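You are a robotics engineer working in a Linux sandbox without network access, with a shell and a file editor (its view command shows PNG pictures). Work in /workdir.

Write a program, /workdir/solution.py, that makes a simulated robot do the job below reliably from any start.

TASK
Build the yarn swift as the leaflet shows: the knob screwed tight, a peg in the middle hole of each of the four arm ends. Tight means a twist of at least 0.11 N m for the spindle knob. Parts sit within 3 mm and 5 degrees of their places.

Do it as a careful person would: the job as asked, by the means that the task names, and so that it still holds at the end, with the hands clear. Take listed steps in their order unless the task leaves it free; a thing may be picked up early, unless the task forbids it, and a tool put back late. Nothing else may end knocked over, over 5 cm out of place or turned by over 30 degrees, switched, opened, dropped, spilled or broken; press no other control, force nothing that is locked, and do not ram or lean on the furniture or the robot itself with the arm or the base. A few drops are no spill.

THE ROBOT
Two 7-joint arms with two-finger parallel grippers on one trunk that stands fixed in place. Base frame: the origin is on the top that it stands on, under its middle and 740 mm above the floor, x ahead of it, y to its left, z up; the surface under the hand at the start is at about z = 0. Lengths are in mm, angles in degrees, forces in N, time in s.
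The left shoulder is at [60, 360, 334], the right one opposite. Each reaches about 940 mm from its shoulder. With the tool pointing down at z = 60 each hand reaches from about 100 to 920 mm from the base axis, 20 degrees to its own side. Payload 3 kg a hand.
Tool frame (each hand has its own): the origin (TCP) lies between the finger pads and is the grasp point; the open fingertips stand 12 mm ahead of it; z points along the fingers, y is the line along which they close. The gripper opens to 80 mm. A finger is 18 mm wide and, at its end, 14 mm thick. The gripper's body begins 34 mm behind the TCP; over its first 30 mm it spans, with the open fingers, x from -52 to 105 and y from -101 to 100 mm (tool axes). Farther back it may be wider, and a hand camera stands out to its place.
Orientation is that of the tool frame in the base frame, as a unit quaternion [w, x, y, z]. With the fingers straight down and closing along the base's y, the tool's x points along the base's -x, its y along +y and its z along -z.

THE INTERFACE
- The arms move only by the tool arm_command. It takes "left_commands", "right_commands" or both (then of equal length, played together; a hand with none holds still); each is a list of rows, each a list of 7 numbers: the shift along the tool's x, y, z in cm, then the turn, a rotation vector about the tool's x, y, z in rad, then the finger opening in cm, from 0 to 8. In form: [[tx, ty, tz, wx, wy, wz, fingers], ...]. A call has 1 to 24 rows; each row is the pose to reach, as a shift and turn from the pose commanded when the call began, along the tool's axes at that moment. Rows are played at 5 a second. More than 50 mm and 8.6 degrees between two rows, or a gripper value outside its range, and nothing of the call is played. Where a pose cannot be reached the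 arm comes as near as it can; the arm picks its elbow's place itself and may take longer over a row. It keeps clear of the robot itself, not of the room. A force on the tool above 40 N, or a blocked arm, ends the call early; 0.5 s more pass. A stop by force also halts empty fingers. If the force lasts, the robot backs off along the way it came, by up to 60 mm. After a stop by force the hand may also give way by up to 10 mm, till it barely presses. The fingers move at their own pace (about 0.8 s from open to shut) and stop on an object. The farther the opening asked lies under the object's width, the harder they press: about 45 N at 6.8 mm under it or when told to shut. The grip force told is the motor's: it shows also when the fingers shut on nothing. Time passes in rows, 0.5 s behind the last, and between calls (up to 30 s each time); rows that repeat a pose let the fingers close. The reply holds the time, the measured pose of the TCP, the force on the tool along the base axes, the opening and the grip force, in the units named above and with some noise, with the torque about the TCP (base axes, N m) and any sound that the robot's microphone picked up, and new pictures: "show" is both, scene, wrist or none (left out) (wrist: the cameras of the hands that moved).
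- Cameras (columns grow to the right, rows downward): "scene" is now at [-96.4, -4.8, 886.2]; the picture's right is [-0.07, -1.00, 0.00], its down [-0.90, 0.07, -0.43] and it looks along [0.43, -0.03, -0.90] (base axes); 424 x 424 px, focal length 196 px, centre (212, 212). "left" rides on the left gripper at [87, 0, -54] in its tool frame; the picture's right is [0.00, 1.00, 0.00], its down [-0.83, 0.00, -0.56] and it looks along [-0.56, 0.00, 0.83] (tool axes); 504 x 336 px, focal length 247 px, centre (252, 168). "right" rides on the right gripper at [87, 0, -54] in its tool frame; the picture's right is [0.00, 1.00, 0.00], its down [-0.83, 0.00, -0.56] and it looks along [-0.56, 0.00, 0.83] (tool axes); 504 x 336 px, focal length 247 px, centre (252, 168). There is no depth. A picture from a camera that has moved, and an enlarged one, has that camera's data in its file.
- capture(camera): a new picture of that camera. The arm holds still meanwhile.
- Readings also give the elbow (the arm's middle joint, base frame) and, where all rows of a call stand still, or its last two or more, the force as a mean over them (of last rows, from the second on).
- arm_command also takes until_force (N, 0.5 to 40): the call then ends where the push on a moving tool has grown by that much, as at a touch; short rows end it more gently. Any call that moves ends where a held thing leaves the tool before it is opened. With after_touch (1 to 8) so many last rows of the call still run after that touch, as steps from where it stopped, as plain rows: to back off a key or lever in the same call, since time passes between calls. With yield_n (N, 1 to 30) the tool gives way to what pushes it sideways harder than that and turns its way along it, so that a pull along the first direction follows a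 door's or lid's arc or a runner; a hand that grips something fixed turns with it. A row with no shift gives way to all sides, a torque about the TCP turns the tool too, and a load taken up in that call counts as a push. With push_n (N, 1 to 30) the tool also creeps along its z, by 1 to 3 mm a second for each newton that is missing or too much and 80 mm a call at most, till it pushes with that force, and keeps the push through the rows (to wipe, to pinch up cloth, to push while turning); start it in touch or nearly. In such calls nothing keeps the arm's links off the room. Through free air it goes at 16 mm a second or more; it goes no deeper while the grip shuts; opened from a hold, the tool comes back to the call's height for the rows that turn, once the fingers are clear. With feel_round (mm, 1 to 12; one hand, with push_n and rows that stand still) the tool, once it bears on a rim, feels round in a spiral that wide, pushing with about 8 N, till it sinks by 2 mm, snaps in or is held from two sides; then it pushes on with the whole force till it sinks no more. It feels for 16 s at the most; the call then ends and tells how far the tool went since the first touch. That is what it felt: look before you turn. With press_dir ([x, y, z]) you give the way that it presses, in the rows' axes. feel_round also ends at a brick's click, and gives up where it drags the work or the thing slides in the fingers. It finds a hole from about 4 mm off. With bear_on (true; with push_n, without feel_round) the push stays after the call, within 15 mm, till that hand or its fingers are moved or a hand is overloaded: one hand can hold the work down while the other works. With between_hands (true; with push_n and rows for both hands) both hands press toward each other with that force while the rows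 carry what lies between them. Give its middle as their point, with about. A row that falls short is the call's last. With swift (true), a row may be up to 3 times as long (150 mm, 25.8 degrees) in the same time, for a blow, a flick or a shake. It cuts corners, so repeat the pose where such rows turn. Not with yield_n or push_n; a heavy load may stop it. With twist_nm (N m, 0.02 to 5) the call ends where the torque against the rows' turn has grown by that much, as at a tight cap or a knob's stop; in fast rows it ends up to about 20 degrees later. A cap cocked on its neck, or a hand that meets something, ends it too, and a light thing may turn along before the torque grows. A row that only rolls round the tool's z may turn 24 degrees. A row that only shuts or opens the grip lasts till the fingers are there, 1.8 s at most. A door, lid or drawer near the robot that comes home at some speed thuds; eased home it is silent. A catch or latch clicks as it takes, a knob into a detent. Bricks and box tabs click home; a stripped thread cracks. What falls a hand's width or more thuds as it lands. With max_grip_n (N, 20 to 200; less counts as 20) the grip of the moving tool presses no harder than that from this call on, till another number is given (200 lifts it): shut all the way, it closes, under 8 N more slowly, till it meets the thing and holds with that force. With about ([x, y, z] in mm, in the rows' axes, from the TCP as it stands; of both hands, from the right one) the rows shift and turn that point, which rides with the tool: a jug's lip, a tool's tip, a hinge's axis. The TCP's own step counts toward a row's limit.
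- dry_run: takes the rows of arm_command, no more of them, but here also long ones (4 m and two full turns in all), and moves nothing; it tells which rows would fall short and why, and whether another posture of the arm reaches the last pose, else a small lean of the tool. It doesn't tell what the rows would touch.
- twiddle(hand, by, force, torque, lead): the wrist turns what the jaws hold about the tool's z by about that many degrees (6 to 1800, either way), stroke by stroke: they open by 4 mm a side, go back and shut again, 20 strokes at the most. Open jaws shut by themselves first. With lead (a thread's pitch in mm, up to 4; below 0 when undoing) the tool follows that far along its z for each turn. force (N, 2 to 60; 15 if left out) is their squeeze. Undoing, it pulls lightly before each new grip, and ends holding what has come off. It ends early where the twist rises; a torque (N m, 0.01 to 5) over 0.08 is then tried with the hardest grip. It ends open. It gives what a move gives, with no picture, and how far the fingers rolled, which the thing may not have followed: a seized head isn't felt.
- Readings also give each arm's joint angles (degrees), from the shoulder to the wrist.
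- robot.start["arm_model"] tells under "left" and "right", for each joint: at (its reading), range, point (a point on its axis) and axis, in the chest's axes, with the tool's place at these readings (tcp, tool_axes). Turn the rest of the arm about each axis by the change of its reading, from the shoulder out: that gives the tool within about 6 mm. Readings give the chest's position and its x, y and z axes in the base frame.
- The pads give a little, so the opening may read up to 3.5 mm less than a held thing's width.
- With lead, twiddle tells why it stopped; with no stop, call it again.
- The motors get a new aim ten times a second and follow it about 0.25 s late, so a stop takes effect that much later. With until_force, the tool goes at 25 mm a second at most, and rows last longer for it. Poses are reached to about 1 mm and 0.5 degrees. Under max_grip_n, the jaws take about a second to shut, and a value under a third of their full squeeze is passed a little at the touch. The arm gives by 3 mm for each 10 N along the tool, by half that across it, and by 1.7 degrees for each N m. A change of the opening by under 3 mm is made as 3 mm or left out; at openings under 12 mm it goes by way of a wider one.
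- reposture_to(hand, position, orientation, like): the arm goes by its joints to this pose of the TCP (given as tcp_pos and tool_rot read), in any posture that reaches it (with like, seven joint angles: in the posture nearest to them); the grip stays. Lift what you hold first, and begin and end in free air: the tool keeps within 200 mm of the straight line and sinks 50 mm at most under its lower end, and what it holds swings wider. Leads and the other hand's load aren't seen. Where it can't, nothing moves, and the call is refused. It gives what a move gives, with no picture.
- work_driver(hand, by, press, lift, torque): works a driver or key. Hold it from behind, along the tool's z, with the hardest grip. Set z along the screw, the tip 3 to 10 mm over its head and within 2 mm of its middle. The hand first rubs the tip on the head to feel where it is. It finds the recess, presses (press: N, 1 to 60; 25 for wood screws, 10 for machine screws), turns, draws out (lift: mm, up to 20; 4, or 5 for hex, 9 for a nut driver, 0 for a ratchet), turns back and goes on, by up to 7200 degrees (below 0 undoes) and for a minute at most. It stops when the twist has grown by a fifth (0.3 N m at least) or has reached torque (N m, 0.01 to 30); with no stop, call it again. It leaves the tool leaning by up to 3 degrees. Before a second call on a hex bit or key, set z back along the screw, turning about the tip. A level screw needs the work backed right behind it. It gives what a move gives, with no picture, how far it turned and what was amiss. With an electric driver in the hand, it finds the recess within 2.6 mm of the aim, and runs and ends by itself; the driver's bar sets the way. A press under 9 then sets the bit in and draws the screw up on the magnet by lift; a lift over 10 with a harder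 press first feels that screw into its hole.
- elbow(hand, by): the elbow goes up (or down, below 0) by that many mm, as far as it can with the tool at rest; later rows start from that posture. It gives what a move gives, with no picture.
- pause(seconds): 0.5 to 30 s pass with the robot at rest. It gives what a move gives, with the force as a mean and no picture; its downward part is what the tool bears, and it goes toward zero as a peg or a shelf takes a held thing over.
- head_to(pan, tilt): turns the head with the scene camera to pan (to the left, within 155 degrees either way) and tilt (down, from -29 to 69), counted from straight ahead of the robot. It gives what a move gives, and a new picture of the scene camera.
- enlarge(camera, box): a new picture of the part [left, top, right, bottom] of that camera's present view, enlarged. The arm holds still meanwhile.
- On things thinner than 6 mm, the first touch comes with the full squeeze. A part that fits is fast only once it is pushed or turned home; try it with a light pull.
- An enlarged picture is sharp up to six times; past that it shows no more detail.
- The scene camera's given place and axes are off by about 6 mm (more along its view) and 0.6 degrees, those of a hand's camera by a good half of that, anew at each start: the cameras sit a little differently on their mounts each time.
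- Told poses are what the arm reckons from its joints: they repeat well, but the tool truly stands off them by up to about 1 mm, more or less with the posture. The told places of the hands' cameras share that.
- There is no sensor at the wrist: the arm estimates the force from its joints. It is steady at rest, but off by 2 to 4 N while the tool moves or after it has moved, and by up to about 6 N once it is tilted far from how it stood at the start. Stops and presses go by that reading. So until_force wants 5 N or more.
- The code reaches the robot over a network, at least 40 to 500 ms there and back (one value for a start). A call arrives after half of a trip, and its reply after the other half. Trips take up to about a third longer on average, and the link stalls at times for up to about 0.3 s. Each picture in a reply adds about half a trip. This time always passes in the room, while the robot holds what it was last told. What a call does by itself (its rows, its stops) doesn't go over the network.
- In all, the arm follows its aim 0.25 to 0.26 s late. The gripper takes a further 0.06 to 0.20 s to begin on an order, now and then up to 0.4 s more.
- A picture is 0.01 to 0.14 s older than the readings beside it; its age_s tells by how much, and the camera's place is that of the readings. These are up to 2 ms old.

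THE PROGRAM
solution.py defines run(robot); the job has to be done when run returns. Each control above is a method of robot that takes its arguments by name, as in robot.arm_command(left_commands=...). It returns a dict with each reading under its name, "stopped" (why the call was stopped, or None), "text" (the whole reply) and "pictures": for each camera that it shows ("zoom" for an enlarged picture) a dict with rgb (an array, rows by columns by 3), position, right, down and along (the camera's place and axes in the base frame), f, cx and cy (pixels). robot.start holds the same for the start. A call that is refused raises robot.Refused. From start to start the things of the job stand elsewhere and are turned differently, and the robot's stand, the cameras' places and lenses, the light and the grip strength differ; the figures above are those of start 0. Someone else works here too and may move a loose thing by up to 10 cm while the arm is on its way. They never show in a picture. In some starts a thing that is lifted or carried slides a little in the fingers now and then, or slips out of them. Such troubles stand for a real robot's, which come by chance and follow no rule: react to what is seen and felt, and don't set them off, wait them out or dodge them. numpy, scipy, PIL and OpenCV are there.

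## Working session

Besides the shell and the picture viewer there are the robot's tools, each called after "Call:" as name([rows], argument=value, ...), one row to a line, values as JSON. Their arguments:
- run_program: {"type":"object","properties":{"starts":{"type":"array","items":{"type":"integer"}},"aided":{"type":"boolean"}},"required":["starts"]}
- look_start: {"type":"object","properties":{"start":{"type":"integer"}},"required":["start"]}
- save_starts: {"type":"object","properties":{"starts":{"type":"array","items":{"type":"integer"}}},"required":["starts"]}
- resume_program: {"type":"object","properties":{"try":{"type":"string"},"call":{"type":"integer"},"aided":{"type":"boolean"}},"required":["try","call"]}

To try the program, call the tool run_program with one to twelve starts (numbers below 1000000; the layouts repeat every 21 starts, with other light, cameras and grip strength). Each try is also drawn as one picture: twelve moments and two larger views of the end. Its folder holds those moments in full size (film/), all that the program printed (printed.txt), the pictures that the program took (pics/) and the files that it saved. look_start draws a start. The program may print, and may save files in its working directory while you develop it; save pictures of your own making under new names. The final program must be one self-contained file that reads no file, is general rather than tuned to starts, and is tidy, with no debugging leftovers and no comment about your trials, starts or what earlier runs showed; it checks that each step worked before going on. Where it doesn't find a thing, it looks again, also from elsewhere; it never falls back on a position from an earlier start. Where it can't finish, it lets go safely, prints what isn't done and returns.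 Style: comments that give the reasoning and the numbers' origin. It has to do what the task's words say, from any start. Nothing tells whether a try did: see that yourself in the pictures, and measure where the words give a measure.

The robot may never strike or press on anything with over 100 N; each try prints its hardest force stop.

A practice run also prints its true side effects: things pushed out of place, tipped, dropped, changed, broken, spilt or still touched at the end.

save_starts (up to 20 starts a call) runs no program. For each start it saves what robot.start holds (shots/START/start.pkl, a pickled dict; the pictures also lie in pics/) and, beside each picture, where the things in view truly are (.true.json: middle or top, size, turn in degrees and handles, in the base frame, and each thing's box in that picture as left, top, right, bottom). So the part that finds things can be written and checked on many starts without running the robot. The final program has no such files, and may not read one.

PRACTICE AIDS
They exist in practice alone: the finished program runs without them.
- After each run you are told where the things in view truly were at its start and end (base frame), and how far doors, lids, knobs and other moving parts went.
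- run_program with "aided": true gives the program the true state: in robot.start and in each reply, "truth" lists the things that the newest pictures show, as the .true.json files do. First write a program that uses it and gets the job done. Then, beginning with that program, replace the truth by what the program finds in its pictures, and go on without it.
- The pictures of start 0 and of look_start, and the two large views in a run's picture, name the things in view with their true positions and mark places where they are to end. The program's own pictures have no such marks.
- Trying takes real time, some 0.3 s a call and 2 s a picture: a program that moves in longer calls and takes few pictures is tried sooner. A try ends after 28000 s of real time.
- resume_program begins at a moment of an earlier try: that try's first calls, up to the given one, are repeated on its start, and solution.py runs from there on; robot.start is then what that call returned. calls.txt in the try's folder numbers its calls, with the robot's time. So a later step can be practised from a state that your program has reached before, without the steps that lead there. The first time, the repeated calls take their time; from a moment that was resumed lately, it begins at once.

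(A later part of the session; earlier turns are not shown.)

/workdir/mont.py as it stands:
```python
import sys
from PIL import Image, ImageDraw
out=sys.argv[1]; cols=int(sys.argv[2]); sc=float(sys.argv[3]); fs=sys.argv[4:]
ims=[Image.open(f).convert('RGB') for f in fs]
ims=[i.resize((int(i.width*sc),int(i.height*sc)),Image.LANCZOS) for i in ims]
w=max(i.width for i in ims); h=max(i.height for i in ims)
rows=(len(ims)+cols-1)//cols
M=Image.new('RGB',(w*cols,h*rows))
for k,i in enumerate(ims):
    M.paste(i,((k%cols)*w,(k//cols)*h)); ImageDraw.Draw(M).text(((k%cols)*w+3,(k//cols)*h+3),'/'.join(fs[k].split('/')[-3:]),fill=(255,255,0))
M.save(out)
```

```bash
cd /workdir; cut -c1-200 runs/015_start0/printed.txt | head -120; python3 mont.py pics/a.png 4 0.9 $(ls runs/015_start0/pics/*{left,zoom}.png | sort)
```

```text
 [508.9 -15.4 126.1] [508.8, -15.2, 126.1] F [0.5, -0.8, 3.2] T [0.1, 0.0, 0.03] 51.6 
grip [508.9 -15.4 126.1] [508.8, -15.1, 126.1] F [0.6, -1.1, 3.3] T [0.07, 0.03, 0.02] 33.1 
       [('spindle kn', [509.0, -15.0, 119.0], 89.0, 0), ('swift foot', [509.0, -15.0, 67.0], 85.0, 0)] []
 [508.9 -15.4 115.1] [509.9, -15.1, 126.1] F [-5.5, 5.8, 26.1] T [0.04, 0.12, -0.01] 33.1 
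       [('spindle kn', [510.0, -16.0, 119.0], 89.0, 0), ('swift foot', [510.0, -16.0, 67.0], 85.0, 1)] []
 [508.9 -15.4 115.1] [510.6, -15.1, 125.3] F [-3.3, 6.0, 24.4] T [0.1, 0.28, 0.08] 33.1 
       [('spindle kn', [510.0, -16.0, 119.0], -21.0, 0), ('swift foot', [510.0, -16.0, 67.0], 85.0, 0)] []
 [508.9 -15.4 115.1] [510.7, -15.2, 125.3] F [-4.5, 7.5, 22.6] T [0.07, 0.16, 0.33] 33.1 
       [('spindle kn', [510.0, -16.0, 119.0], -24.0, 0), ('swift foot', [510.0, -16.0, 67.0], 85.0, 0)] []
 [508.9 -15.4 115.1] [510.7, -15.2, 125.3] F [-3.9, 4.2, 23.9] T [0.24, 0.24, 0.24] 33.1 
       [('spindle kn', [510.0, -16.0, 119.0], -27.0, 0), ('swift foot', [510.0, -16.0, 67.0], 85.0, 0)] []
 [508.9 -15.4 115.1] [510.7, -15.3, 125.3] F [-3.8, 4.2, 25.2] T [0.28, 0.2, 0.2] 33.1 
       [('spindle kn', [510.0, -16.0, 119.0], -29.0, 0), ('swift foot', [510.0, -16.0, 67.0], 85.0, 0)] []
 [508.9 -15.4 115.1] [510.7, -15.4, 125.3] F [-4.6, 6.4, 25.5] T [0.18, 0.09, 0.21] 33.1 
       [('spindle kn', [510.0, -16.0, 119.0], -33.0, 0), ('swift foot', [510.0, -16.0, 67.0], 85.0, 0)] []
 [508.9 -15.4 115.1] [510.7, -15.4, 125.3] F [-1.3, 5.1, 25.2] T [0.16, 0.18, 0.26] 33.1 
       [('spindle kn', [510.0, -16.0, 119.0], -35.0, 0), ('swift foot', [510.0, -16.0, 67.0], 85.0, 0)] []
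 [508.9 -15.4 115.1] [510.7, -15.5, 125.1] F [-0.8, 3.3, 24.7] T [0.23, 0.24, 0.43] 33.1 
       [('spindle kn', [510.0, -16.0, 119.0], -37.0, 0), ('swift foot', [510.0, -16.0, 67.0], 84.0, 0)] []
 [508.9 -15.4 115.1] [510.6, -15.7, 124.5] F [-0.3, 4.5, 23.5] T [0.2, 0.3, 0.43] 33.1 
       [('spindle kn', [510.0, -16.0, 119.0], -37.0, 0), ('swift foot', [510.0, -16.0, 67.0], 84.0, 0)] []
 [508.9 -15.4 115.1] [510.3, -15.8, 124.1] F [2.0, 1.3, 20.3] T [0.26, 0.17, 0.32] 32.9 
       [('spindle kn', [510.0, -16.0, 119.0], -37.0, 0), ('swift foot', [510.0, -16.0, 67.0], 84.0, 0)] []
 [508.9 -15.4 115.1] [510.6, -15.8, 123.6] F [0.3, 0.2, 19.3] T [0.31, 0.0, 0.33] 32.6 
       [('spindle kn', [510.0, -16.0, 119.0], -38.0, 0), ('swift foot', [510.0, -16.0, 67.0], 84.0, 0)] []
 [508.9 -15.4 115.1] [510.5, -15.9, 123.1] F [-0.2, -0.1, 16.5] T [0.24, -0.04, 0.38] 32.4 
       [('spindle kn', [510.0, -16.0, 119.0], -38.0, 0), ('swift foot', [510.0, -16.0, 67.0], 84.0, 0)] []
 [508.9 -15.4 125.1] [509.5, -15.0, 124.8] F [1.5, -1.3, 0.7] T [0.13, 0.11, 0.1] 32.2 
grip [508.9 -15.4 125.1] [508.7, -14.9, 124.7] F [0.0, -0.2, 1.7] T [-0.01, 0.0, 0.03] 50.2 
 [508.9 -15.4 235.1] [508.9, -13.9, 235.2] F [0.8, 0.8, 1.1] T [0.04, -0.01, 0.09] 50.2 
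 [450. 250. 240.] [448.9, 250.8, 238.5] F [-0.4, -0.2, 0.8] T [0.06, -0.16, 0.1] 50.2 
 [450. 250. 240.] [448.6, 250.7, 237.8] F [1.9, -1.7, 2.7] T [0.17, 0.17, 0.15] 50.2 
 [405. 343. 200.] [403.2, 343.4, 197.6] F [0.6, -1.5, 2.3] T [0.28, -0.04, 0.08] 36.2 
 [405. 343. 200.] [405.3, 343.0, 199.6] F [-1.8, 0.4, 1.3] T [-0.07, -0.22, -0.03] 36.2 
 [405. 343.  92.] [405.4, 342.3, 92.0] F [-0.2, -0.8, 3.3] T [0.07, -0.07, 0.14] 36.2 
 [405. 343.  92.] [404.6, 343.2, 91.9] F [-0.5, 0.8, 3.0] T [-0.02, -0.08, 0.09] 36.2 
grip [405. 343.  92.] [404.7, 343.0, 91.9] F [-1.2, 1.0, 2.5] T [-0.08, -0.14, 0.1] 14.9 
 [405. 343.  94.] [404.6, 342.7, 93.7] F [-1.4, 0.8, 0.7] T [-0.03, -0.11, 0.03] 14.9 
 [405. 343.  97.] [404.8, 343.3, 96.3] F [-0.3, -0.1, -0.4] T [0.11, 0.02, 0.0] 14.9 
 [405. 343. 102.] [404.6, 343.1, 101.3] F [1.0, 0.4, 1.3] T [0.02, 0.0, -0.12] 14.9 
 [405. 343. 110.] [405.2, 343.3, 109.4] F [0.7, -0.8, 1.0] T [0.15, 0.04, -0.01] 14.9 
 [405. 343. 215.] [404.8, 343.5, 214.1] F [-0.3, -0.9, 2.3] T [0.21, -0.17, -0.01] 14.9 
 [409.4 103.7 215. ] [410.1, 104.1, 215.8] F [-0.3, 0.9, 2.5] T [-0.12, 0.0, 0.08] 14.9 
 [409.4 103.7 180. ] [410.2, 104.4, 181.2] F [1.7, 1.1, 1.9] T [-0.12, 0.11, 0.11] 14.9 
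 [409.4 103.7 180. ] [409.3, 103.7, 179.8] F [0.8, 1.3, 2.2] T [-0.06, 0.09, 0.1] 14.9 
 [409.4 103.7 177. ] [409.1, 103.7, 176.8] F [1.4, 2.4, 0.1] T [-0.27, 0.07, 0.22] 14.9 
       [('swift arm', [509.0, -15.0, 90.0], 130.0, 0), ('swift arm', [509.0, -15.0, 90.0], 40.0, 180)] []
 [409.4 103.7 175. ] [409.1, 103.7, 174.9] F [0.6, -0.4, -0.3] T [0.15, -0.02, 0.12] 14.9 
       [('swift arm', [509.0, -15.0, 90.0], 130.0, 0), ('swift arm', [509.0, -15.0, 90.0], 40.0, 180)] []
 [409.4 103.7 173. ] [409.2, 103.8, 172.8] F [0.0, 0.2, 1.7] T [0.03, -0.03, 0.11] 14.9 
       [('swift arm', [509.0, -15.0, 90.0], 130.0, 0), ('swift arm', [509.0, -15.0, 90.0], 40.0, 180)] []
 [409.4 103.7 171. ] [409.1, 103.7, 171.3] F [-0.1, 0.6, 0.3] T [0.04, 0.04, 0.06] 14.9 
       [('swift arm', [509.0, -15.0, 90.0], 130.0, 0), ('swift arm', [509.0, -15.0, 90.0], 40.0, 180)] []
 [409.4 103.7 169. ] [409.1, 103.6, 169.1] F [0.0, 1.7, 1.4] T [-0.05, -0.07, 0.11] 14.9 
       [('swift arm', [509.0, -15.0, 90.0], 130.0, 0), ('swift arm', [509.0, -15.0, 90.0], 40.0, 180)] []
 [409.4 103.7 167. ] [409.0, 103.4, 167.2] F [-0.3, -0.1, 1.1] T [0.08, -0.14, 0.16] 14.9 
       [('swift arm', [509.0, -15.0, 90.0], 130.0, 0), ('swift arm', [509.0, -15.0, 90.0], 40.0, 180)] []
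 [409.4 103.7 165. ] [409.0, 103.8, 165.2] F [0.7, 0.2, 1.0] T [0.08, -0.01, 0.12] 14.9 
       [('swift arm', [509.0, -15.0, 90.0], 130.0, 0), ('swift arm', [509.0, -15.0, 90.0], 40.0, 180)] []
 [409.4 103.7 163. ] [408.9, 103.7, 162.9] F [0.7, 1.2, 0.2] T [-0.05, 0.0, 0.17] 14.9 
       [('swift arm', [509.0, -15.0, 90.0], 130.0, 0), ('swift arm', [509.0, -15.0, 90.0], 40.0, 180)] []
 [409.4 103.7 161. ] [409.0, 103.7, 161.1] F [-0.1, 0.0, 0.7] T [0.07, -0.03, 0.19] 14.9 
       [('swift arm', [509.0, -15.0, 90.0], 130.0, 0), ('swift arm', [509.0, -15.0, 90.0], 40.0, 180)] []
 [409.4 103.7 159. ] [409.0, 103.7, 159.1] F [-0.1, -1.2, 4.1] T [0.13, -0.07, 0.09] 14.9 
       [('swift arm', [509.0, -15.0, 90.0], 130.0, 0), ('swift arm', [509.0, -15.0, 90.0], 40.0, 180)] []
 [409.4 103.7 157. ] [408.8, 103.5, 157.2] F [1.2, -1.0, 3.6] T [0.17, 0.11, 0.18] 14.9 
       [('swift arm', [509.0, -15.0, 90.0], 130.0, 1), ('swift arm', [509.0, -15.0, 90.0], 40.0, 179)] []
 [409.4 103.7 155. ] [409.2, 103.8, 155.4] F [-0.8, 0.1, 2.0] T [0.15, -0.09, 0.12] 14.9 
       [('swift arm', [509.0, -15.0, 90.0], 130.0, 2), ('swift arm', [509.0, -15.0, 90.0], 40.0, 178)] []
 [409.4 103.7 153. ] [409.0, 103.8, 153.4] F [-1.3, 0.5, 1.9] T [0.12, -0.1, 0.13] 14.9 
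       [('swift arm', [509.0, -15.0, 91.0], 130.0, 3), ('swift arm', [509.0, -15.0, 90.0], 40.0, 177)] []
 [409.4 103.7 151. ] [409.4, 104.4, 152.3] F [-1.9, 3.5, 3.4] T [-0.16, -0.26, 0.23] 14.9 
       [('swift arm', [509.0, -15.0, 91.0], 130.0, 3), ('swift arm', [509.0, -15.0, 91.0], 40.0, 177)] []
 [409.4 103.7 149. ] [409.9, 104.1, 150.5] F [-2.3, 3.6, 7.2] T [-0.33, -0.3, 0.18] 14.9 
       [('swift arm', [510.0, -16.0, 91.0], 130.0, 4), ('swift arm', [510.0, -16.0, 91.0], 40.0, 176)] []
grip [409.4 103.7 149. ] [409.9, 104.1, 150.8] F [-0.1, 0.5, 1.8] T [-0.05, -0.03, 0.23] 36.0 
 [409.4 103.7 240. ] [409.5, 104.2, 240.3] F [-0.9, 1.2, 2.0] T [-0.04, -0.09, 0.0] 36.0 
 [450. 300. 240.] [449.4, 300.9, 238.8] F [-1.2, -0.2, 1.2] T [0.0, -0.21, 0.01] 36.0 
   T swift arm [510.0, -16.0, 90.0] 130.0 0
   T swift arm [510.0, -17.0, 90.0] 40.0 180
   T yarn peg [408.0, 169.0, 66.0] 91.0 0
   T yarn peg [407.0, 227.0, 66.0] 91.0 0
   T yarn peg [406.0, 285.0, 66.0] 102.0 0
   T yarn peg [411.0, 103.0, 133.0] 91.0 0
   T spindle knob [510.0, -16.0, 119.0] -37.0 0
   T swift foot with spindle [510.0, -16.0, 67.0] 84.0 0
 [406. 285. 200.] [405.3, 284.8, 198.9] F [0.5, 1.1, 1.0] T [-0.03, 0.08, 0.08] 36.0 
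 [406. 285. 200.] [405.6, 285.0, 199.3] F [0.6, 1.2, 0.7] T [-0.05, 0.09, 0.07] 36.0 
 [406. 285. 200.] [406.7, 285.1, 200.8] F [-0.8, 0.4, 2.5] T [0.04, -0.03, -0.01] 36.0 
 [406. 285. 200.] [405.3, 285.4, 199.5] F [0.9, 0.8, 0.4] T [-0.04, 0.04, 0.07] 36.0 
 [406. 285.  92.] [405.6, 284.0, 92.1] F [-0.6, -0.8, 0.9] T [0.1, -0.16, 0.05] 36.0 
 [406. 285.  92.] [405.5, 285.4, 92.1] F [0.3, -0.2, 1.3] T [0.1, -0.08, 0.07] 36.0 
grip [406. 285.  92.] [406.5, 285.2, 92.0] F [-0.1, -0.9, 0.5] T [0.21, -0.1, 0.03] 14.9 
 [406. 285.  94.] [406.0, 285.3, 93.8] F [0.9, -1.6, 1.8] T [0.2, 0.02, -0.09] 14.9 
 [406. 285.  97.] [406.1, 285.2, 96.7] F [0.9, 1.0, 1.8] T [-0.16, 0.01, 0.02] 14.9 
 [406. 285. 102.] [405.9, 285.6, 101.6] F [0.7, 0.1, -0.2] T [0.05, 0.02, -0.01] 14.9 
 [406. 285. 110.] [405.9, 285.7, 110.1] F [1.1, 0.8, 0.4] T [-0.07, 0.14, -0.05] 14.9 
 [406. 285. 215.] [406.3, 285.6, 213.9] F [1.9, 0.0, 2.3] T [-0.01, 0.19, 0.01] 14.9 
 [ 391.3 -115.6  215. ] [392.7, -113.3, 217.4] F [-0.1, 0.9, 1.4] T [-0.08, -0.05, 0.06] 14.9 
 [ 391.3 -115.6  180. ] [392.2, -115.2, 182.9] F [0.9, -1.0, 0.6] T [0.09, 0.12, 0.12] 14.9 
 [ 391.3 -115.6  180. ] [392.4, -115.0, 180.2] F [1.2, 0.5, 2.5] T [0.02, 0.07, 0.08] 14.9 
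 [ 391.3 -115.6  180. ] [391.2, -116.2, 180.1] F [1.8, 1.3, 0.8] T [-0.02, 0.08, 0.01] 14.9 
 [ 391.3 -115.6  177. ] [391.4, -116.1, 176.2] F [0.5, 1.3, 0.1] T [-0.05, 0.05, 0.16] 14.9 
       [('swift arm', [510.0, -16.0, 90.0], 129.0, 0), ('swift arm', [510.0, -17.0, 90.0], 40.0, 180)] []
 [ 391.3 -115.6  175. ] [391.2, -116.1, 175.0] F [0.4, 1.2, 1.3] T [-0.02, 0.06, 0.1] 14.9 
       [('swift arm', [510.0, -16.0, 90.0], 129.0, 0), ('swift arm', [510.0, -17.0, 90.0], 40.0, 180)] []
 [ 391.3 -115.6  173. ] [391.5, -115.9, 172.5] F [1.1, 1.7, 1.1] T [-0.21, 0.01, 0.2] 14.9 
       [('swift arm', [510.0, -16.0, 90.0], 130.0, 0), ('swift arm', [510.0, -17.0, 90.0], 40.0, 179)] []
 [ 391.3 -115.6  171. ] [391.3, -115.8, 170.4] F [0.4, 1.4, 3.2] T [-0.16, 0.02, 0.17] 14.9 
       [('swift arm', [510.0, -17.0, 90.0], 130.0, 0), ('swift arm', [510.0, -17.0, 90.0], 40.0, 179)] []
 [ 391.3 -115.6  169. ] [390.8, -115.8, 169.0] F [1.7, 0.4, 2.4] T [0.13, -0.07, 0.17] 14.9 
       [('swift arm', [510.0, -17.0, 90.0], 130.0, 0), ('swift arm', [510.0, -17.0, 90.0], 40.0, 180)] []
 [ 391.3 -115.6  167. ] [390.8, -115.5, 167.1] F [1.3, -0.2, 2.2] T [0.07, 0.04, 0.11] 14.9 
       [('swift arm', [510.0, -17.0, 90.0], 130.0, 0), ('swift arm', [510.0, -17.0, 90.0], 40.0, 179)] []
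 [ 391.3 -115.6  165. ] [390.9, -115.4, 164.8] F [-0.1, -0.1, 1.9] T [0.07, -0.16, 0.1] 14.9 
       [('swift arm', [510.0, -17.0, 90.0], 130.0, 0), ('swift arm', [510.0, -17.0, 90.0], 40.0, 180)] []
 [ 391.3 -115.6  163. ] [391.0, -115.4, 162.8] F [0.6, 0.4, 1.4] T [-0.01, -0.02, 0.24] 14.9 
       [('swift arm', [510.0, -17.0, 90.0], 130.0, 0), ('swift arm', [510.0, -17.0, 90.0], 40.0, 180)] []
 [ 391.3 -115.6  161. ] [390.9, -115.3, 160.7] F [-0.4, -0.2, 1.6] T [0.02, -0.18, 0.07] 14.9 
       [('swift arm', [510.0, -17.0, 90.0], 130.0, 0), ('swift arm', [510.0, -17.0, 90.0], 40.0, 180)] []
```

View /workdir/pics/a.png

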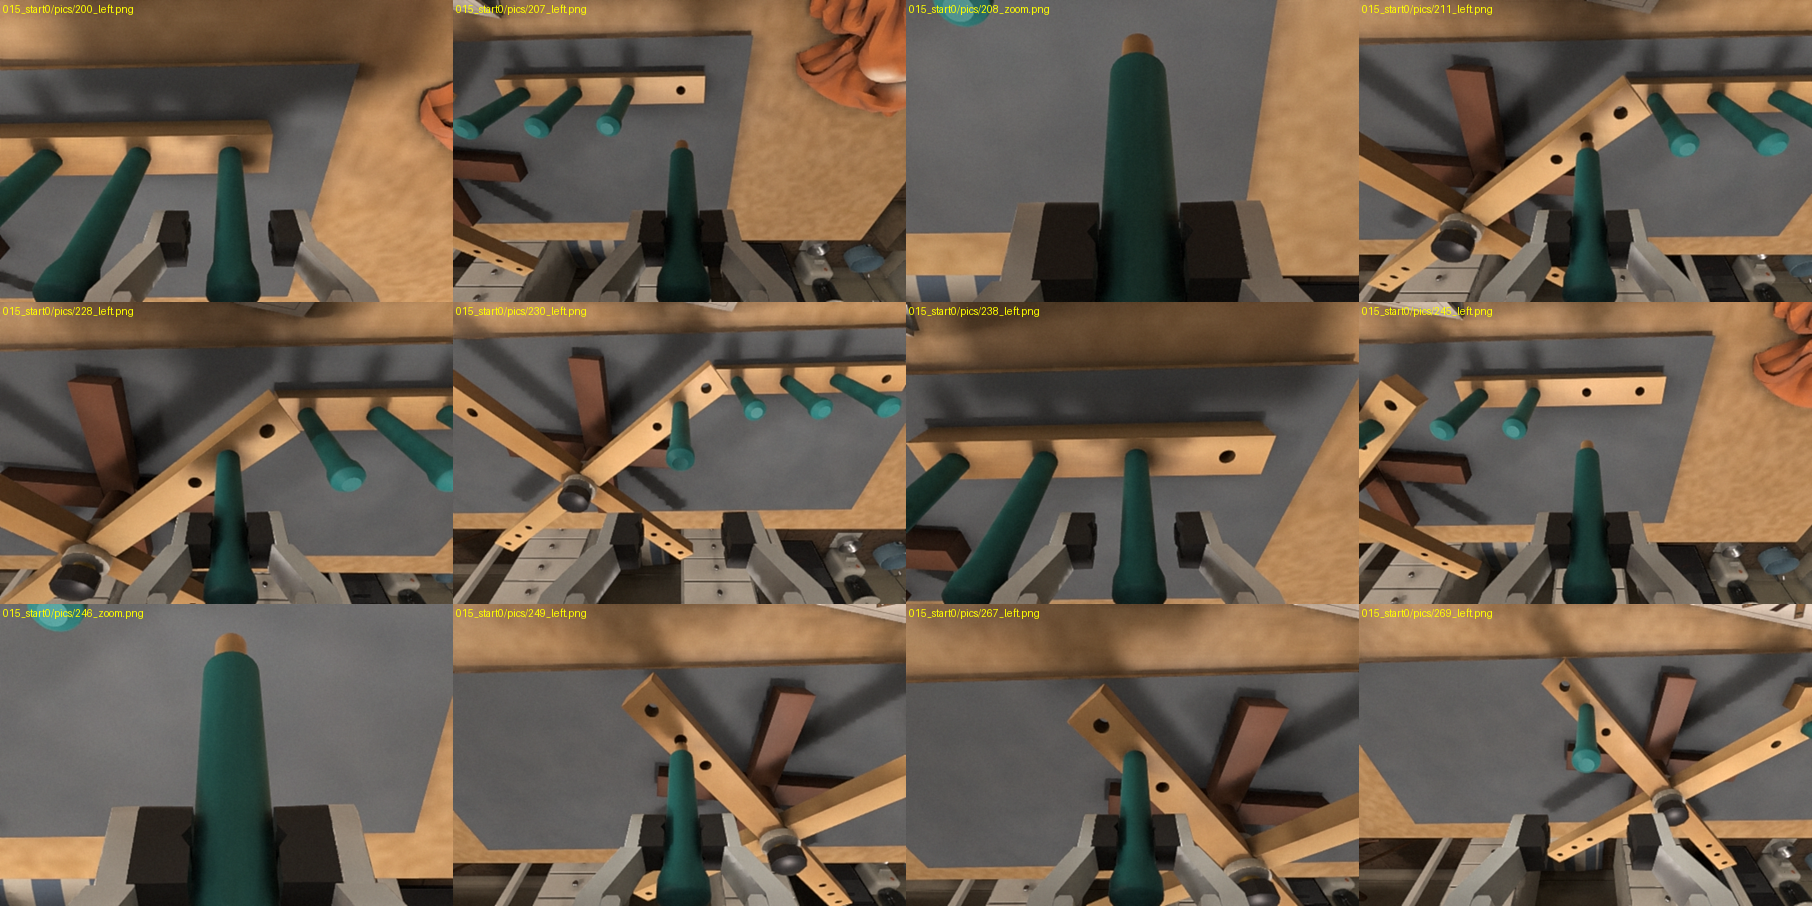

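```bash
cd /workdir; ls; cat lib0.py; echo ------; cat lib1.py; echo ------; cat lib2.py; ls runs
```

```text
lib0.py
lib1.py
lib2.py
mont.py
mosaic.py
pics
runs
shots
solution.py
start0
import numpy as np
from scipy.spatial.transform import Rotation as Rot
def quat(q): return Rot.from_quat([q[1],q[2],q[3],q[0]]).as_matrix()
def down(yaw=0,pitch=0):
    return Rot.from_euler('z',yaw,degrees=True).as_matrix()@np.diag([-1.,1,-1])@Rot.from_euler('y',pitch,degrees=True).as_matrix()
class B:
    def __init__(s,robot):
        s.r=robot; s.st=robot.start; s.g={'left':8,'right':8}
    def pose(s,h): return np.array(s.st[h+'_tcp_pos'],float),quat(s.st[h+'_tool_rot'])
    def move(s,h,p,R=None,g=None,step=40,astep=8,**k):
        p0,R0=s.pose(h)
        if R is None:R=R0
        if g is not None: s.g[h]=g/10
        while True:
            p0,R0=s.pose(h)
            d=R0.T@(np.array(p,float)-p0); w=Rot.from_matrix(R0.T@R).as_rotvec()
            n=max(1,int(np.ceil(max(np.linalg.norm(d)/step,np.degrees(np.linalg.norm(w))/astep))))
            m=min(n,24)
            rows=[[*(d*i/n/10),*(w*i/n),s.g[h]] for i in range(1,m+1)]
            s.st=s.r.arm_command(**{h+'_commands':[list(map(float,r)) for r in rows]},**k)
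            if m==n or s.st['stopped']: break
        print(h,np.round(p,1),'->',s.st[h+'_tcp_pos'],s.st[h+'_joint angles'],s.st[h+'_contact_force'],s.st[h+'_grip_width'],s.st['stopped'])
        return s.st
def proj(c,P):
    d=np.array(P,float)-np.array(c['position'])
    z=d@np.array(c['along'])
    return np.array([c['cx']+c['f']*(d@np.array(c['right']))/z,c['cy']+c['f']*(d@np.array(c['down']))/z]),z
def zoomat(robot,h,c,P,mm):
    u,z=proj(c,P); s=c['f']*mm/z/2
    return robot.enlarge(camera=h,box=[float(max(0,u[0]-1.5*s)),float(max(0,u[1]-s)),float(min(504,u[0]+1.5*s)),float(min(336,u[1]+s))])
def view(b,h,P,dist,yaw,pitch,mm):
    R=down(yaw,pitch)
    a=np.array([-0.5616,0,0.8274]); 
    p=np.array(P,float)-R@(np.array([87,0,-54.])+a*dist)
    b.move(h,[p[0],p[1],max(p[2],200)],R)
    r=b.move(h,p,R,show='wrist')
    zoomat(b.r,h,r['pictures'][h],P,mm)
    b.move(h,[p[0],p[1],max(p[2],200)],R)
------
import numpy as np
from scipy.spatial.transform import Rotation as Rot
def quat(q): return Rot.from_quat([q[1],q[2],q[3],q[0]]).as_matrix()
def down(yaw=0,pitch=0):
    return Rot.from_euler('z',yaw,degrees=True).as_matrix()@np.diag([-1.,1,-1])@Rot.from_euler('y',pitch,degrees=True).as_matrix()
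def hd(yaw): return np.array([-np.cos(np.radians(yaw)),-np.sin(np.radians(yaw)),0])
class H:
    def __init__(s,robot,h,g=80):
        s.r=robot; s.h=h; s.st=robot.start; s.g=g; s.p,s.R=s.pose()
    def pose(s): return np.array(s.st[s.h+'_tcp_pos'],float),quat(s.st[s.h+'_tool_rot'])
    def rows(s,poses,lab='',**k):
        rows=[[*map(float,s.R.T@(np.array(p)-s.p)/10),*map(float,Rot.from_matrix(s.R.T@R).as_rotvec()),s.g/10] for p,R in poses]
        s.st=s.r.arm_command(**{s.h+'_commands':rows},**k)
        s.p,s.R=np.array(poses[-1][0],float),poses[-1][1]
        s.log(lab)
        if s.st['stopped']:
            q=s.pose()[0]; s.p=np.array([s.p[0],s.p[1],q[2]])
        return s.st
    def log(s,lab=''):
        h=s.h
        print(lab,np.round(s.p,1),s.st[h+'_tcp_pos'],'F',s.st[h+'_contact_force'],'T',s.st[h+'_torque'],s.st[h+'_grip_width'],(s.st['stopped'] or '')[:20])
    def move(s,p,R=None,g=None,step=40,**k):
        if R is None:R=s.R
        if g is not None: s.g=g
        p=np.array(p,float); p0,R0=s.p,s.R
        w=Rot.from_matrix(R0.T@R).as_rotvec()
        n=max(1,int(np.ceil(max(np.linalg.norm(p-p0)/step,np.degrees(np.linalg.norm(w))/8))))
        P=[(p0+(p-p0)*i/n,R0@Rot.from_rotvec(w*i/n).as_matrix()) for i in range(1,n+1)]
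        for i in range(0,n,24):
            s.rows(P[i:i+24],**k)
            if s.st['stopped']: break
        return s.st
    def grip(s,g,**k):
        s.g=g; return s.rows([(s.p,s.R)]*2,'grip',**k)
def tr(robot,name):
    r=robot.capture(camera='scene')
    for t in r.get('truth',[]):
        if any(n in t['name'] for n in name): print('   T',t['name'],t['centre'],t['yaw'],t['tilt'])
def proj(c,P):
    d=np.array(P,float)-np.array(c['position'])
    z=d@np.array(c['along'])
    return np.array([c['cx']+c['f']*(d@np.array(c['right']))/z,c['cy']+c['f']*(d@np.array(c['down']))/z]),z
def zoomat(robot,h,c,P,mm):
    u,z=proj(c,P); s=c['f']*mm/z/2
    return robot.enlarge(camera=h,box=[float(max(0,u[0]-1.5*s)),float(max(0,u[1]-s)),float(min(504,u[0]+1.5*s)),float(min(336,u[1]+s))])
------
def sync(a):
    q=a.pose()[0]; e=q-a.p
    if np.linalg.norm(e)>0.8: a.p=a.p+e*0.8; return True
def goto(a,p,R=None,**k):
    a.move(p,R,**k)
    for i in range(3):
        if a.st['stopped'] or not sync(a): break
        a.move(p,R)
def pick(a,P,yaw,pitch,off,dz,w,zc=190):
    R=down(yaw,pitch); p=np.array(P,float)-off*hd(yaw)+[0,0,dz]
    goto(a,[p[0],p[1],zc],R,g=w+20)
    goto(a,p+[0,0,30],R)
    goto(a,p,R,step=10)
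    a.grip(0)
    a.move([p[0],p[1],zc],R)
def lower(a,x,y,zend,f=9):
    for t in range(10):
        a.move([x,y,zend],step=4,until_force=f)
        z=a.pose()[0][2]
        if z<zend+2.5: return
        a.move([x,y,z+2.5])
        a.rows([([x+.8*np.cos(i*1.3+t),y+.8*np.sin(i*1.3+t),z+1.5-0.3*i],a.R) for i in range(16)]+[([x,y,z-4],a.R)],'dither',until_force=f)
def thread(a,S,yaw2,pitch,off,dz,w,zfinal,ztip):
    R=down(yaw2,pitch); p=np.array([S[0],S[1],0.])-off*hd(yaw2)
    a.move(p+[0,0,190],R)
    goto(a,p+[0,0,ztip+dz+3],R)
    lower(a,p[0],p[1],zfinal+dz-1.5)
    a.grip(w+12)
    q=a.pose()[0]
    a.move([q[0],q[1],200],R)
def where(robot,name):
    r=robot.capture(camera='scene')
    return [t for t in r['truth'] if name in t['name']]
002_start0
003_start0
004_start0
004_start9
005_start0
006_start0
007_start0
008_start0
008_start5
009_start0
010_start0
011_start0
012_start0
013_start0
014_start0
015_start0
```

```bash
cd /workdir; cat solution.py; cat mont.py; ls shots/0 shots/0/pics; cat shots/0/pics/000_scene.true.json | head -c 3000
```

```text
import numpy as np
from scipy.spatial.transform import Rotation as Rot
def quat(q): return Rot.from_quat([q[1],q[2],q[3],q[0]]).as_matrix()
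def down(yaw=0,pitch=0):
    return Rot.from_euler('z',yaw,degrees=True).as_matrix()@np.diag([-1.,1,-1])@Rot.from_euler('y',pitch,degrees=True).as_matrix()
def hd(yaw): return np.array([-np.cos(np.radians(yaw)),-np.sin(np.radians(yaw)),0])
class H:
    def __init__(s,robot,h,g=80):
        s.r=robot; s.h=h; s.st=robot.start; s.g=g; s.p,s.R=s.pose()
    def pose(s): return np.array(s.st[s.h+'_tcp_pos'],float),quat(s.st[s.h+'_tool_rot'])
    def rows(s,poses,lab='',**k):
        rows=[[*map(float,s.R.T@(np.array(p)-s.p)/10),*map(float,Rot.from_matrix(s.R.T@R).as_rotvec()),s.g/10] for p,R in poses]
        s.st=s.r.arm_command(**{s.h+'_commands':rows},**k)
        s.p,s.R=np.array(poses[-1][0],float),poses[-1][1]
        s.log(lab)
        if s.st['stopped']:
            q=s.pose()[0]; s.p=np.array([s.p[0],s.p[1],q[2]])
        return s.st
    def log(s,lab=''):
        h=s.h
        print(lab,np.round(s.p,1),s.st[h+'_tcp_pos'],'F',s.st[h+'_contact_force'],'T',s.st[h+'_torque'],s.st[h+'_grip_width'],(s.st['stopped'] or '')[:20])
    def move(s,p,R=None,g=None,step=40,**k):
        if R is None:R=s.R
        if g is not None: s.g=g
        p=np.array(p,float); p0,R0=s.p,s.R
        w=Rot.from_matrix(R0.T@R).as_rotvec()
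        n=max(1,int(np.ceil(max(np.linalg.norm(p-p0)/step,np.degrees(np.linalg.norm(w))/8))))
        P=[(p0+(p-p0)*i/n,R0@Rot.from_rotvec(w*i/n).as_matrix()) for i in range(1,n+1)]
        for i in range(0,n,24):
            s.rows(P[i:i+24],**k)
            if s.st['stopped']: break
        return s.st
    def grip(s,g,**k):
        s.g=g; return s.rows([(s.p,s.R)]*2,'grip',**k)
def tr(robot,name):
    r=robot.capture(camera='scene')
    for t in r.get('truth',[]):
        if any(n in t['name'] for n in name): print('   T',t['name'],t['centre'],t['yaw'],t['tilt'])
def proj(c,P):
    d=np.array(P,float)-np.array(c['position'])
    z=d@np.array(c['along'])
    return np.array([c['cx']+c['f']*(d@np.array(c['right']))/z,c['cy']+c['f']*(d@np.array(c['down']))/z]),z
def zoomat(robot,h,c,P,mm):
    u,z=proj(c,P); s=c['f']*mm/z/2
    return robot.enlarge(camera=h,box=[float(max(0,u[0]-1.5*s)),float(max(0,u[1]-s)),float(min(504,u[0]+1.5*s)),float(min(336,u[1]+s))])
def sync(a):
    q=a.pose()[0]; e=q-a.p
    if np.linalg.norm(e)>0.8: a.p=a.p+e*0.8; return True
def goto(a,p,R=None,**k):
    a.move(p,R,**k)
    for i in range(3):
        if a.st['stopped'] or not sync(a): break
        a.move(p,R)
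def pick(a,P,yaw,pitch,off,dz,w,zc=190):
    R=down(yaw,pitch); p=np.array(P,float)-off*hd(yaw)+[0,0,dz]
    goto(a,[p[0],p[1],zc],R,g=w+20)
    goto(a,p+[0,0,30],R)
    goto(a,p,R,step=10)
    a.grip(0)
    a.move([p[0],p[1],zc],R)
def lower(a,x,y,zend,f=9):
    for t in range(10):
        a.move([x,y,zend],step=4,until_force=f)
        z=a.pose()[0][2]
        if z<zend+2.5: return
        a.move([x,y,z+2.5])
        a.rows([([x+.8*np.cos(i*1.3+t),y+.8*np.sin(i*1.3+t),z+1.5-0.3*i],a.R) for i in range(16)]+[([x,y,z-4],a.R)],'dither',until_force=f)
def thread(a,S,yaw2,pitch,off,dz,w,zfinal,ztip):
    R=down(yaw2,pitch); p=np.array([S[0],S[1],0.])-off*hd(yaw2)
    a.move(p+[0,0,190],R)
    goto(a,p+[0,0,ztip+dz+3],R)
    lower(a,p[0],p[1],zfinal+dz-1.5)
    a.grip(w+12)
    q=a.pose()[0]
    a.move([q[0],q[1],200],R)
def where(robot,name):
    r=robot.capture(camera='scene')
    return [t for t in r['truth'] if name in t['name']]
def T(st,names=('spindle knob','swift foot with spindle')):
    print('      ',[(t['name'][:10],t['centre'],t['yaw'],t['tilt']) for t in st.get('truth',[]) if t['name'] in names], [x for x in st['text'].split('\n') if 'sound' in x ])
def run(robot):
    l=H(robot,'left',52)
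    robot.capture(camera='scene')
    Rz=lambda a: Rot.from_euler('z',a,degrees=True).as_matrix()
    l.move(l.p,Rz(144)@l.R)
    l.grip(0); T(l.st)
    l.move(l.p-[0,0,11],step=1); T(l.st)
    l.move(l.p,Rz(-110)@l.R); T(l.st)
    for i in range(10):
        l.move(l.p,Rz(-3)@l.R); T(l.st)
    l.move(l.p+[0,0,10],step=1); l.grip(50)
    l.move(l.p+[0,0,110]); l.move([450,250,240],down(-90)); l.move([450,250,240],down(0))
    tt=robot.capture(camera='scene')['truth']
    arm=[t for t in tt if t['name']=='swift arm'][0]
    pegs=sorted([t['centre'] for t in tt if t['name']=='yarn peg'],key=lambda c:-c[1])
    for k in range(2):
        P=pegs[k]
        goto(l,[P[0],P[1],200],down(0),g=36); goto(l,[P[0],P[1],92],step=10,show='wrist'); l.grip(0)
        for z in (94,97,102,110): l.move([P[0],P[1],z],step=2)
        l.move([P[0],P[1],215],show='wrist')
        robot.enlarge(camera='left',box=[147,140,357,280])
        arm=[t for t in robot.capture(camera='scene')['truth'] if t['name']=='swift arm'][0]
        a=np.radians(arm['yaw']+90*k); Q=np.array(arm['centre'][:2])+155*np.array([np.cos(a),np.sin(a)])
        l.move([*Q,215]); goto(l,[*Q,180],show='wrist')
        for z in np.arange(177,148,-2.):
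            l.rows([([*Q,z],l.R)]*2); T(l.st,['swift arm'])
            if l.st['left_contact_force'][2]>14: break
        robot.capture(camera='left')
        l.grip(36); l.move([*Q,240],show='wrist'); l.move([450,300,240]); tr(robot,['peg','arm','spindle'])
import sys
from PIL import Image, ImageDraw
out=sys.argv[1]; cols=int(sys.argv[2]); sc=float(sys.argv[3]); fs=sys.argv[4:]
ims=[Image.open(f).convert('RGB') for f in fs]
ims=[i.resize((int(i.width*sc),int(i.height*sc)),Image.LANCZOS) for i in ims]
w=max(i.width for i in ims); h=max(i.height for i in ims)
rows=(len(ims)+cols-1)//cols
M=Image.new('RGB',(w*cols,h*rows))
for k,i in enumerate(ims):
    M.paste(i,((k%cols)*w,(k//cols)*h)); ImageDraw.Draw(M).text(((k%cols)*w+3,(k//cols)*h+3),'/'.join(fs[k].split('/')[-3:]),fill=(255,255,0))
M.save(out)
shots/0:
pics
start.pkl

shots/0/pics:
000_left.json
000_left.png
000_left.true.json
000_right.json
000_right.png
000_right.true.json
000_scene.json
000_scene.png
000_scene.true.json
{"time_s": 0.0, "things": [{"name": "cross foot", "centre": [410.0, -315.0, 22.0], "size": [260.0, 34.0, 22.0], "yaw": 90.0, "tilt": 180, "foot_top_z": [11.0, 33.0], "box": [238, 190, 290, 200]}, {"name": "swift spacer", "centre": [515.0, -230.0, 31.0], "size": [32.0, 32.0, 40.0], "yaw": 90.0, "tilt": 0, "foot_top_z": [11.0, 51.0], "box": [241, 174, 248, 183]}, {"name": "swift arm", "centre": [620.0, -256.0, 20.0], "size": [400.0, 28.0, 18.0], "yaw": 90.0, "tilt": 0, "foot_top_z": [11.0, 29.0], "box": [211, 159, 282, 169]}, {"name": "nylon washer", "centre": [515.0, -310.0, 15.0], "size": [38.0, 38.0, 8.0], "yaw": 90.0, "tilt": 0, "foot_top_z": [11.0, 19.0], "box": [255, 176, 263, 182]}, {"name": "swift arm", "centre": [620.0, 216.0, 20.0], "size": [400.0, 28.0, 18.0], "yaw": 90.0, "tilt": 180,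 "foot_top_z": [11.0, 29.0], "box": [125, 164, 199, 174]}, {"name": "nylon washer", "centre": [407.0, -56.0, 15.0], "size": [38.0, 38.0, 8.0], "yaw": -30.0, "tilt": 0, "foot_top_z": [11.0, 19.0], "box": [210, 196, 218, 203]}, {"name": "yarn peg", "centre": [415.0, 170.0, 66.0], "size": [19.0, 19.0, 101.0], "yaw": 90.0, "tilt": 0, "foot_top_z": [15.0, 116.0], "box": [164, 189, 171, 201]}, {"name": "yarn peg", "centre": [415.0, 228.0, 66.0], "size": [19.0, 19.0, 101.0], "yaw": 90.0, "tilt": 0, "foot_top_z": [15.0, 116.0], "box": [152, 190, 160, 201]}, {"name": "yarn peg", "centre": [415.0, 286.0, 66.0], "size": [19.0, 19.0, 101.0], "yaw": 90.0, "tilt": 0, "foot_top_z": [15.0, 116.0], "box": [139, 191, 148, 202]}, {"name": "yarn peg", "centre": [415.0, 344.0, 66.0], "size": [19.0, 19.0, 101.0], "yaw": 90.0, "tilt": 0, "foot_top_z": [15.0, 116.0], "box": [127, 191, 137, 203]}, {"name": "spindle knob", "centre": [515.0, 280.0, 22.0], "size": [34.0, 33.0, 21.0], "yaw": 90.0, "tilt": 0, "foot_top_z": [11.0, 32.0], "box": [146, 182, 153, 188]}, {"name": "swift foot with spindle", "centre": [515.0, -20.0, 67.0], "size": [260.0, 34.0, 111.0], "yaw": 90.0, "tilt": 0, "foot_top_z": [11.0, 122.0], "box": [181, 169, 230, 187]}, {"name": "grey project board", "centre": [515.0, -20.0, 16.0], "size": [880.0, 300.0, 31.0], "yaw": 90.0, "tilt": 0, "foot_top_z": [0.0, 31.0], "box": [120, 157, 293, 214]}, {"name": "yarn swift leaflet", "centre": [208.0, -31.0, 133.0], "size": [420.0, 193.0, 265.0], "yaw": 80.0, "tilt": 0, "foot_top_z": [0.0, 265.0], "box": [151, 215, 272, 262]}]}
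```

View /workdir/start0/pics/000_scene.png

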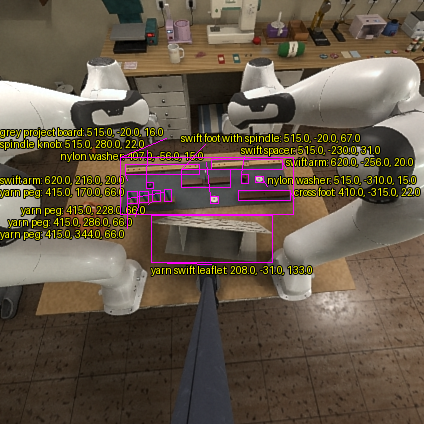

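```bash
cd /workdir; ls runs/002_start0/pics runs/005_start0/pics runs/007_start0/pics | grep -v json | tr '\n' ' '; python3 mont.py /tmp/a.png 3 1 shots/{0,1,2}/pics/000_left.png shots/{0,1,2}/pics/000_right.png
```

```text
runs/002_start0/pics: 000_left.png 000_right.png 000_scene.png 001_zoom.png 002_zoom.png 003_zoom.png 004_zoom.png 005_zoom.png  runs/005_start0/pics: 000_left.png 000_right.png 000_scene.png 003_right.png 004_zoom.png 008_right.png 009_zoom.png 012_right.png 014_zoom.png 017_right.png 019_zoom.png 022_right.png 023_zoom.png 027_right.png 028_zoom.png 032_right.png 033_zoom.png 036_right.png 037_zoom.png 041_right.png 042_zoom.png 047_left.png 048_zoom.png 052_left.png 053_zoom.png 057_left.png 058_zoom.png 061_left.png 063_zoom.png  runs/007_start0/pics: 000_left.png 000_right.png 000_scene.png 008_right.png 010_right.png 017_right.png 018_right.png 023_scene.png 030_right.png 032_right.png 038_right.png 039_right.png 044_scene.png 051_right.png 053_right.png 059_right.png 060_right.png 065_scene.png 071_right.png 073_right.png 079_right.png 080_right.png 086_scene.png 093_left.png 095_left.png 101_left.png 102_left.png 108_scene.png 
```

View /tmp/a.png

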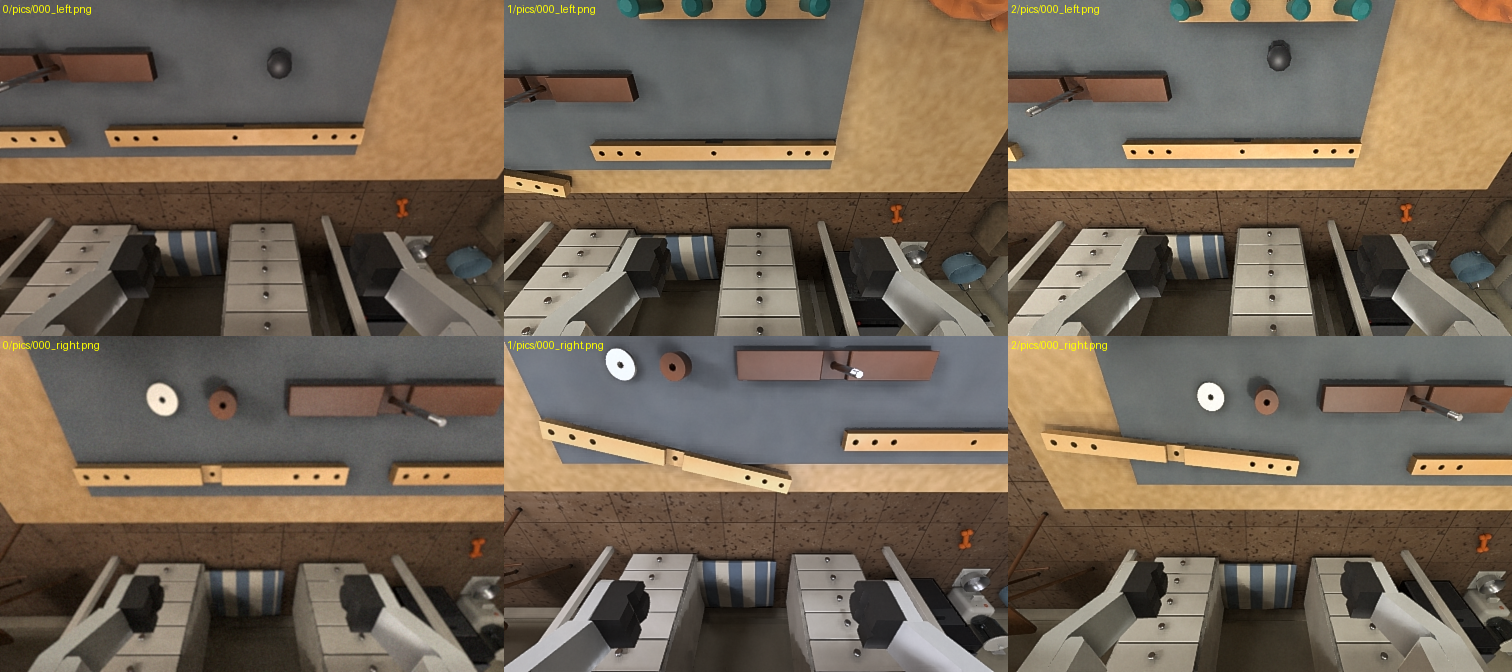

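```bash
cd /workdir; python3 mont.py /tmp/b.png 3 1 runs/002_start0/pics/00[1-5]_zoom.png; python3 mont.py /tmp/c.png 3 1 runs/007_start0/pics/{008,010,017,018,030,038,039,051,059,071,079,080}_right.png
```

```text
(no output)
```

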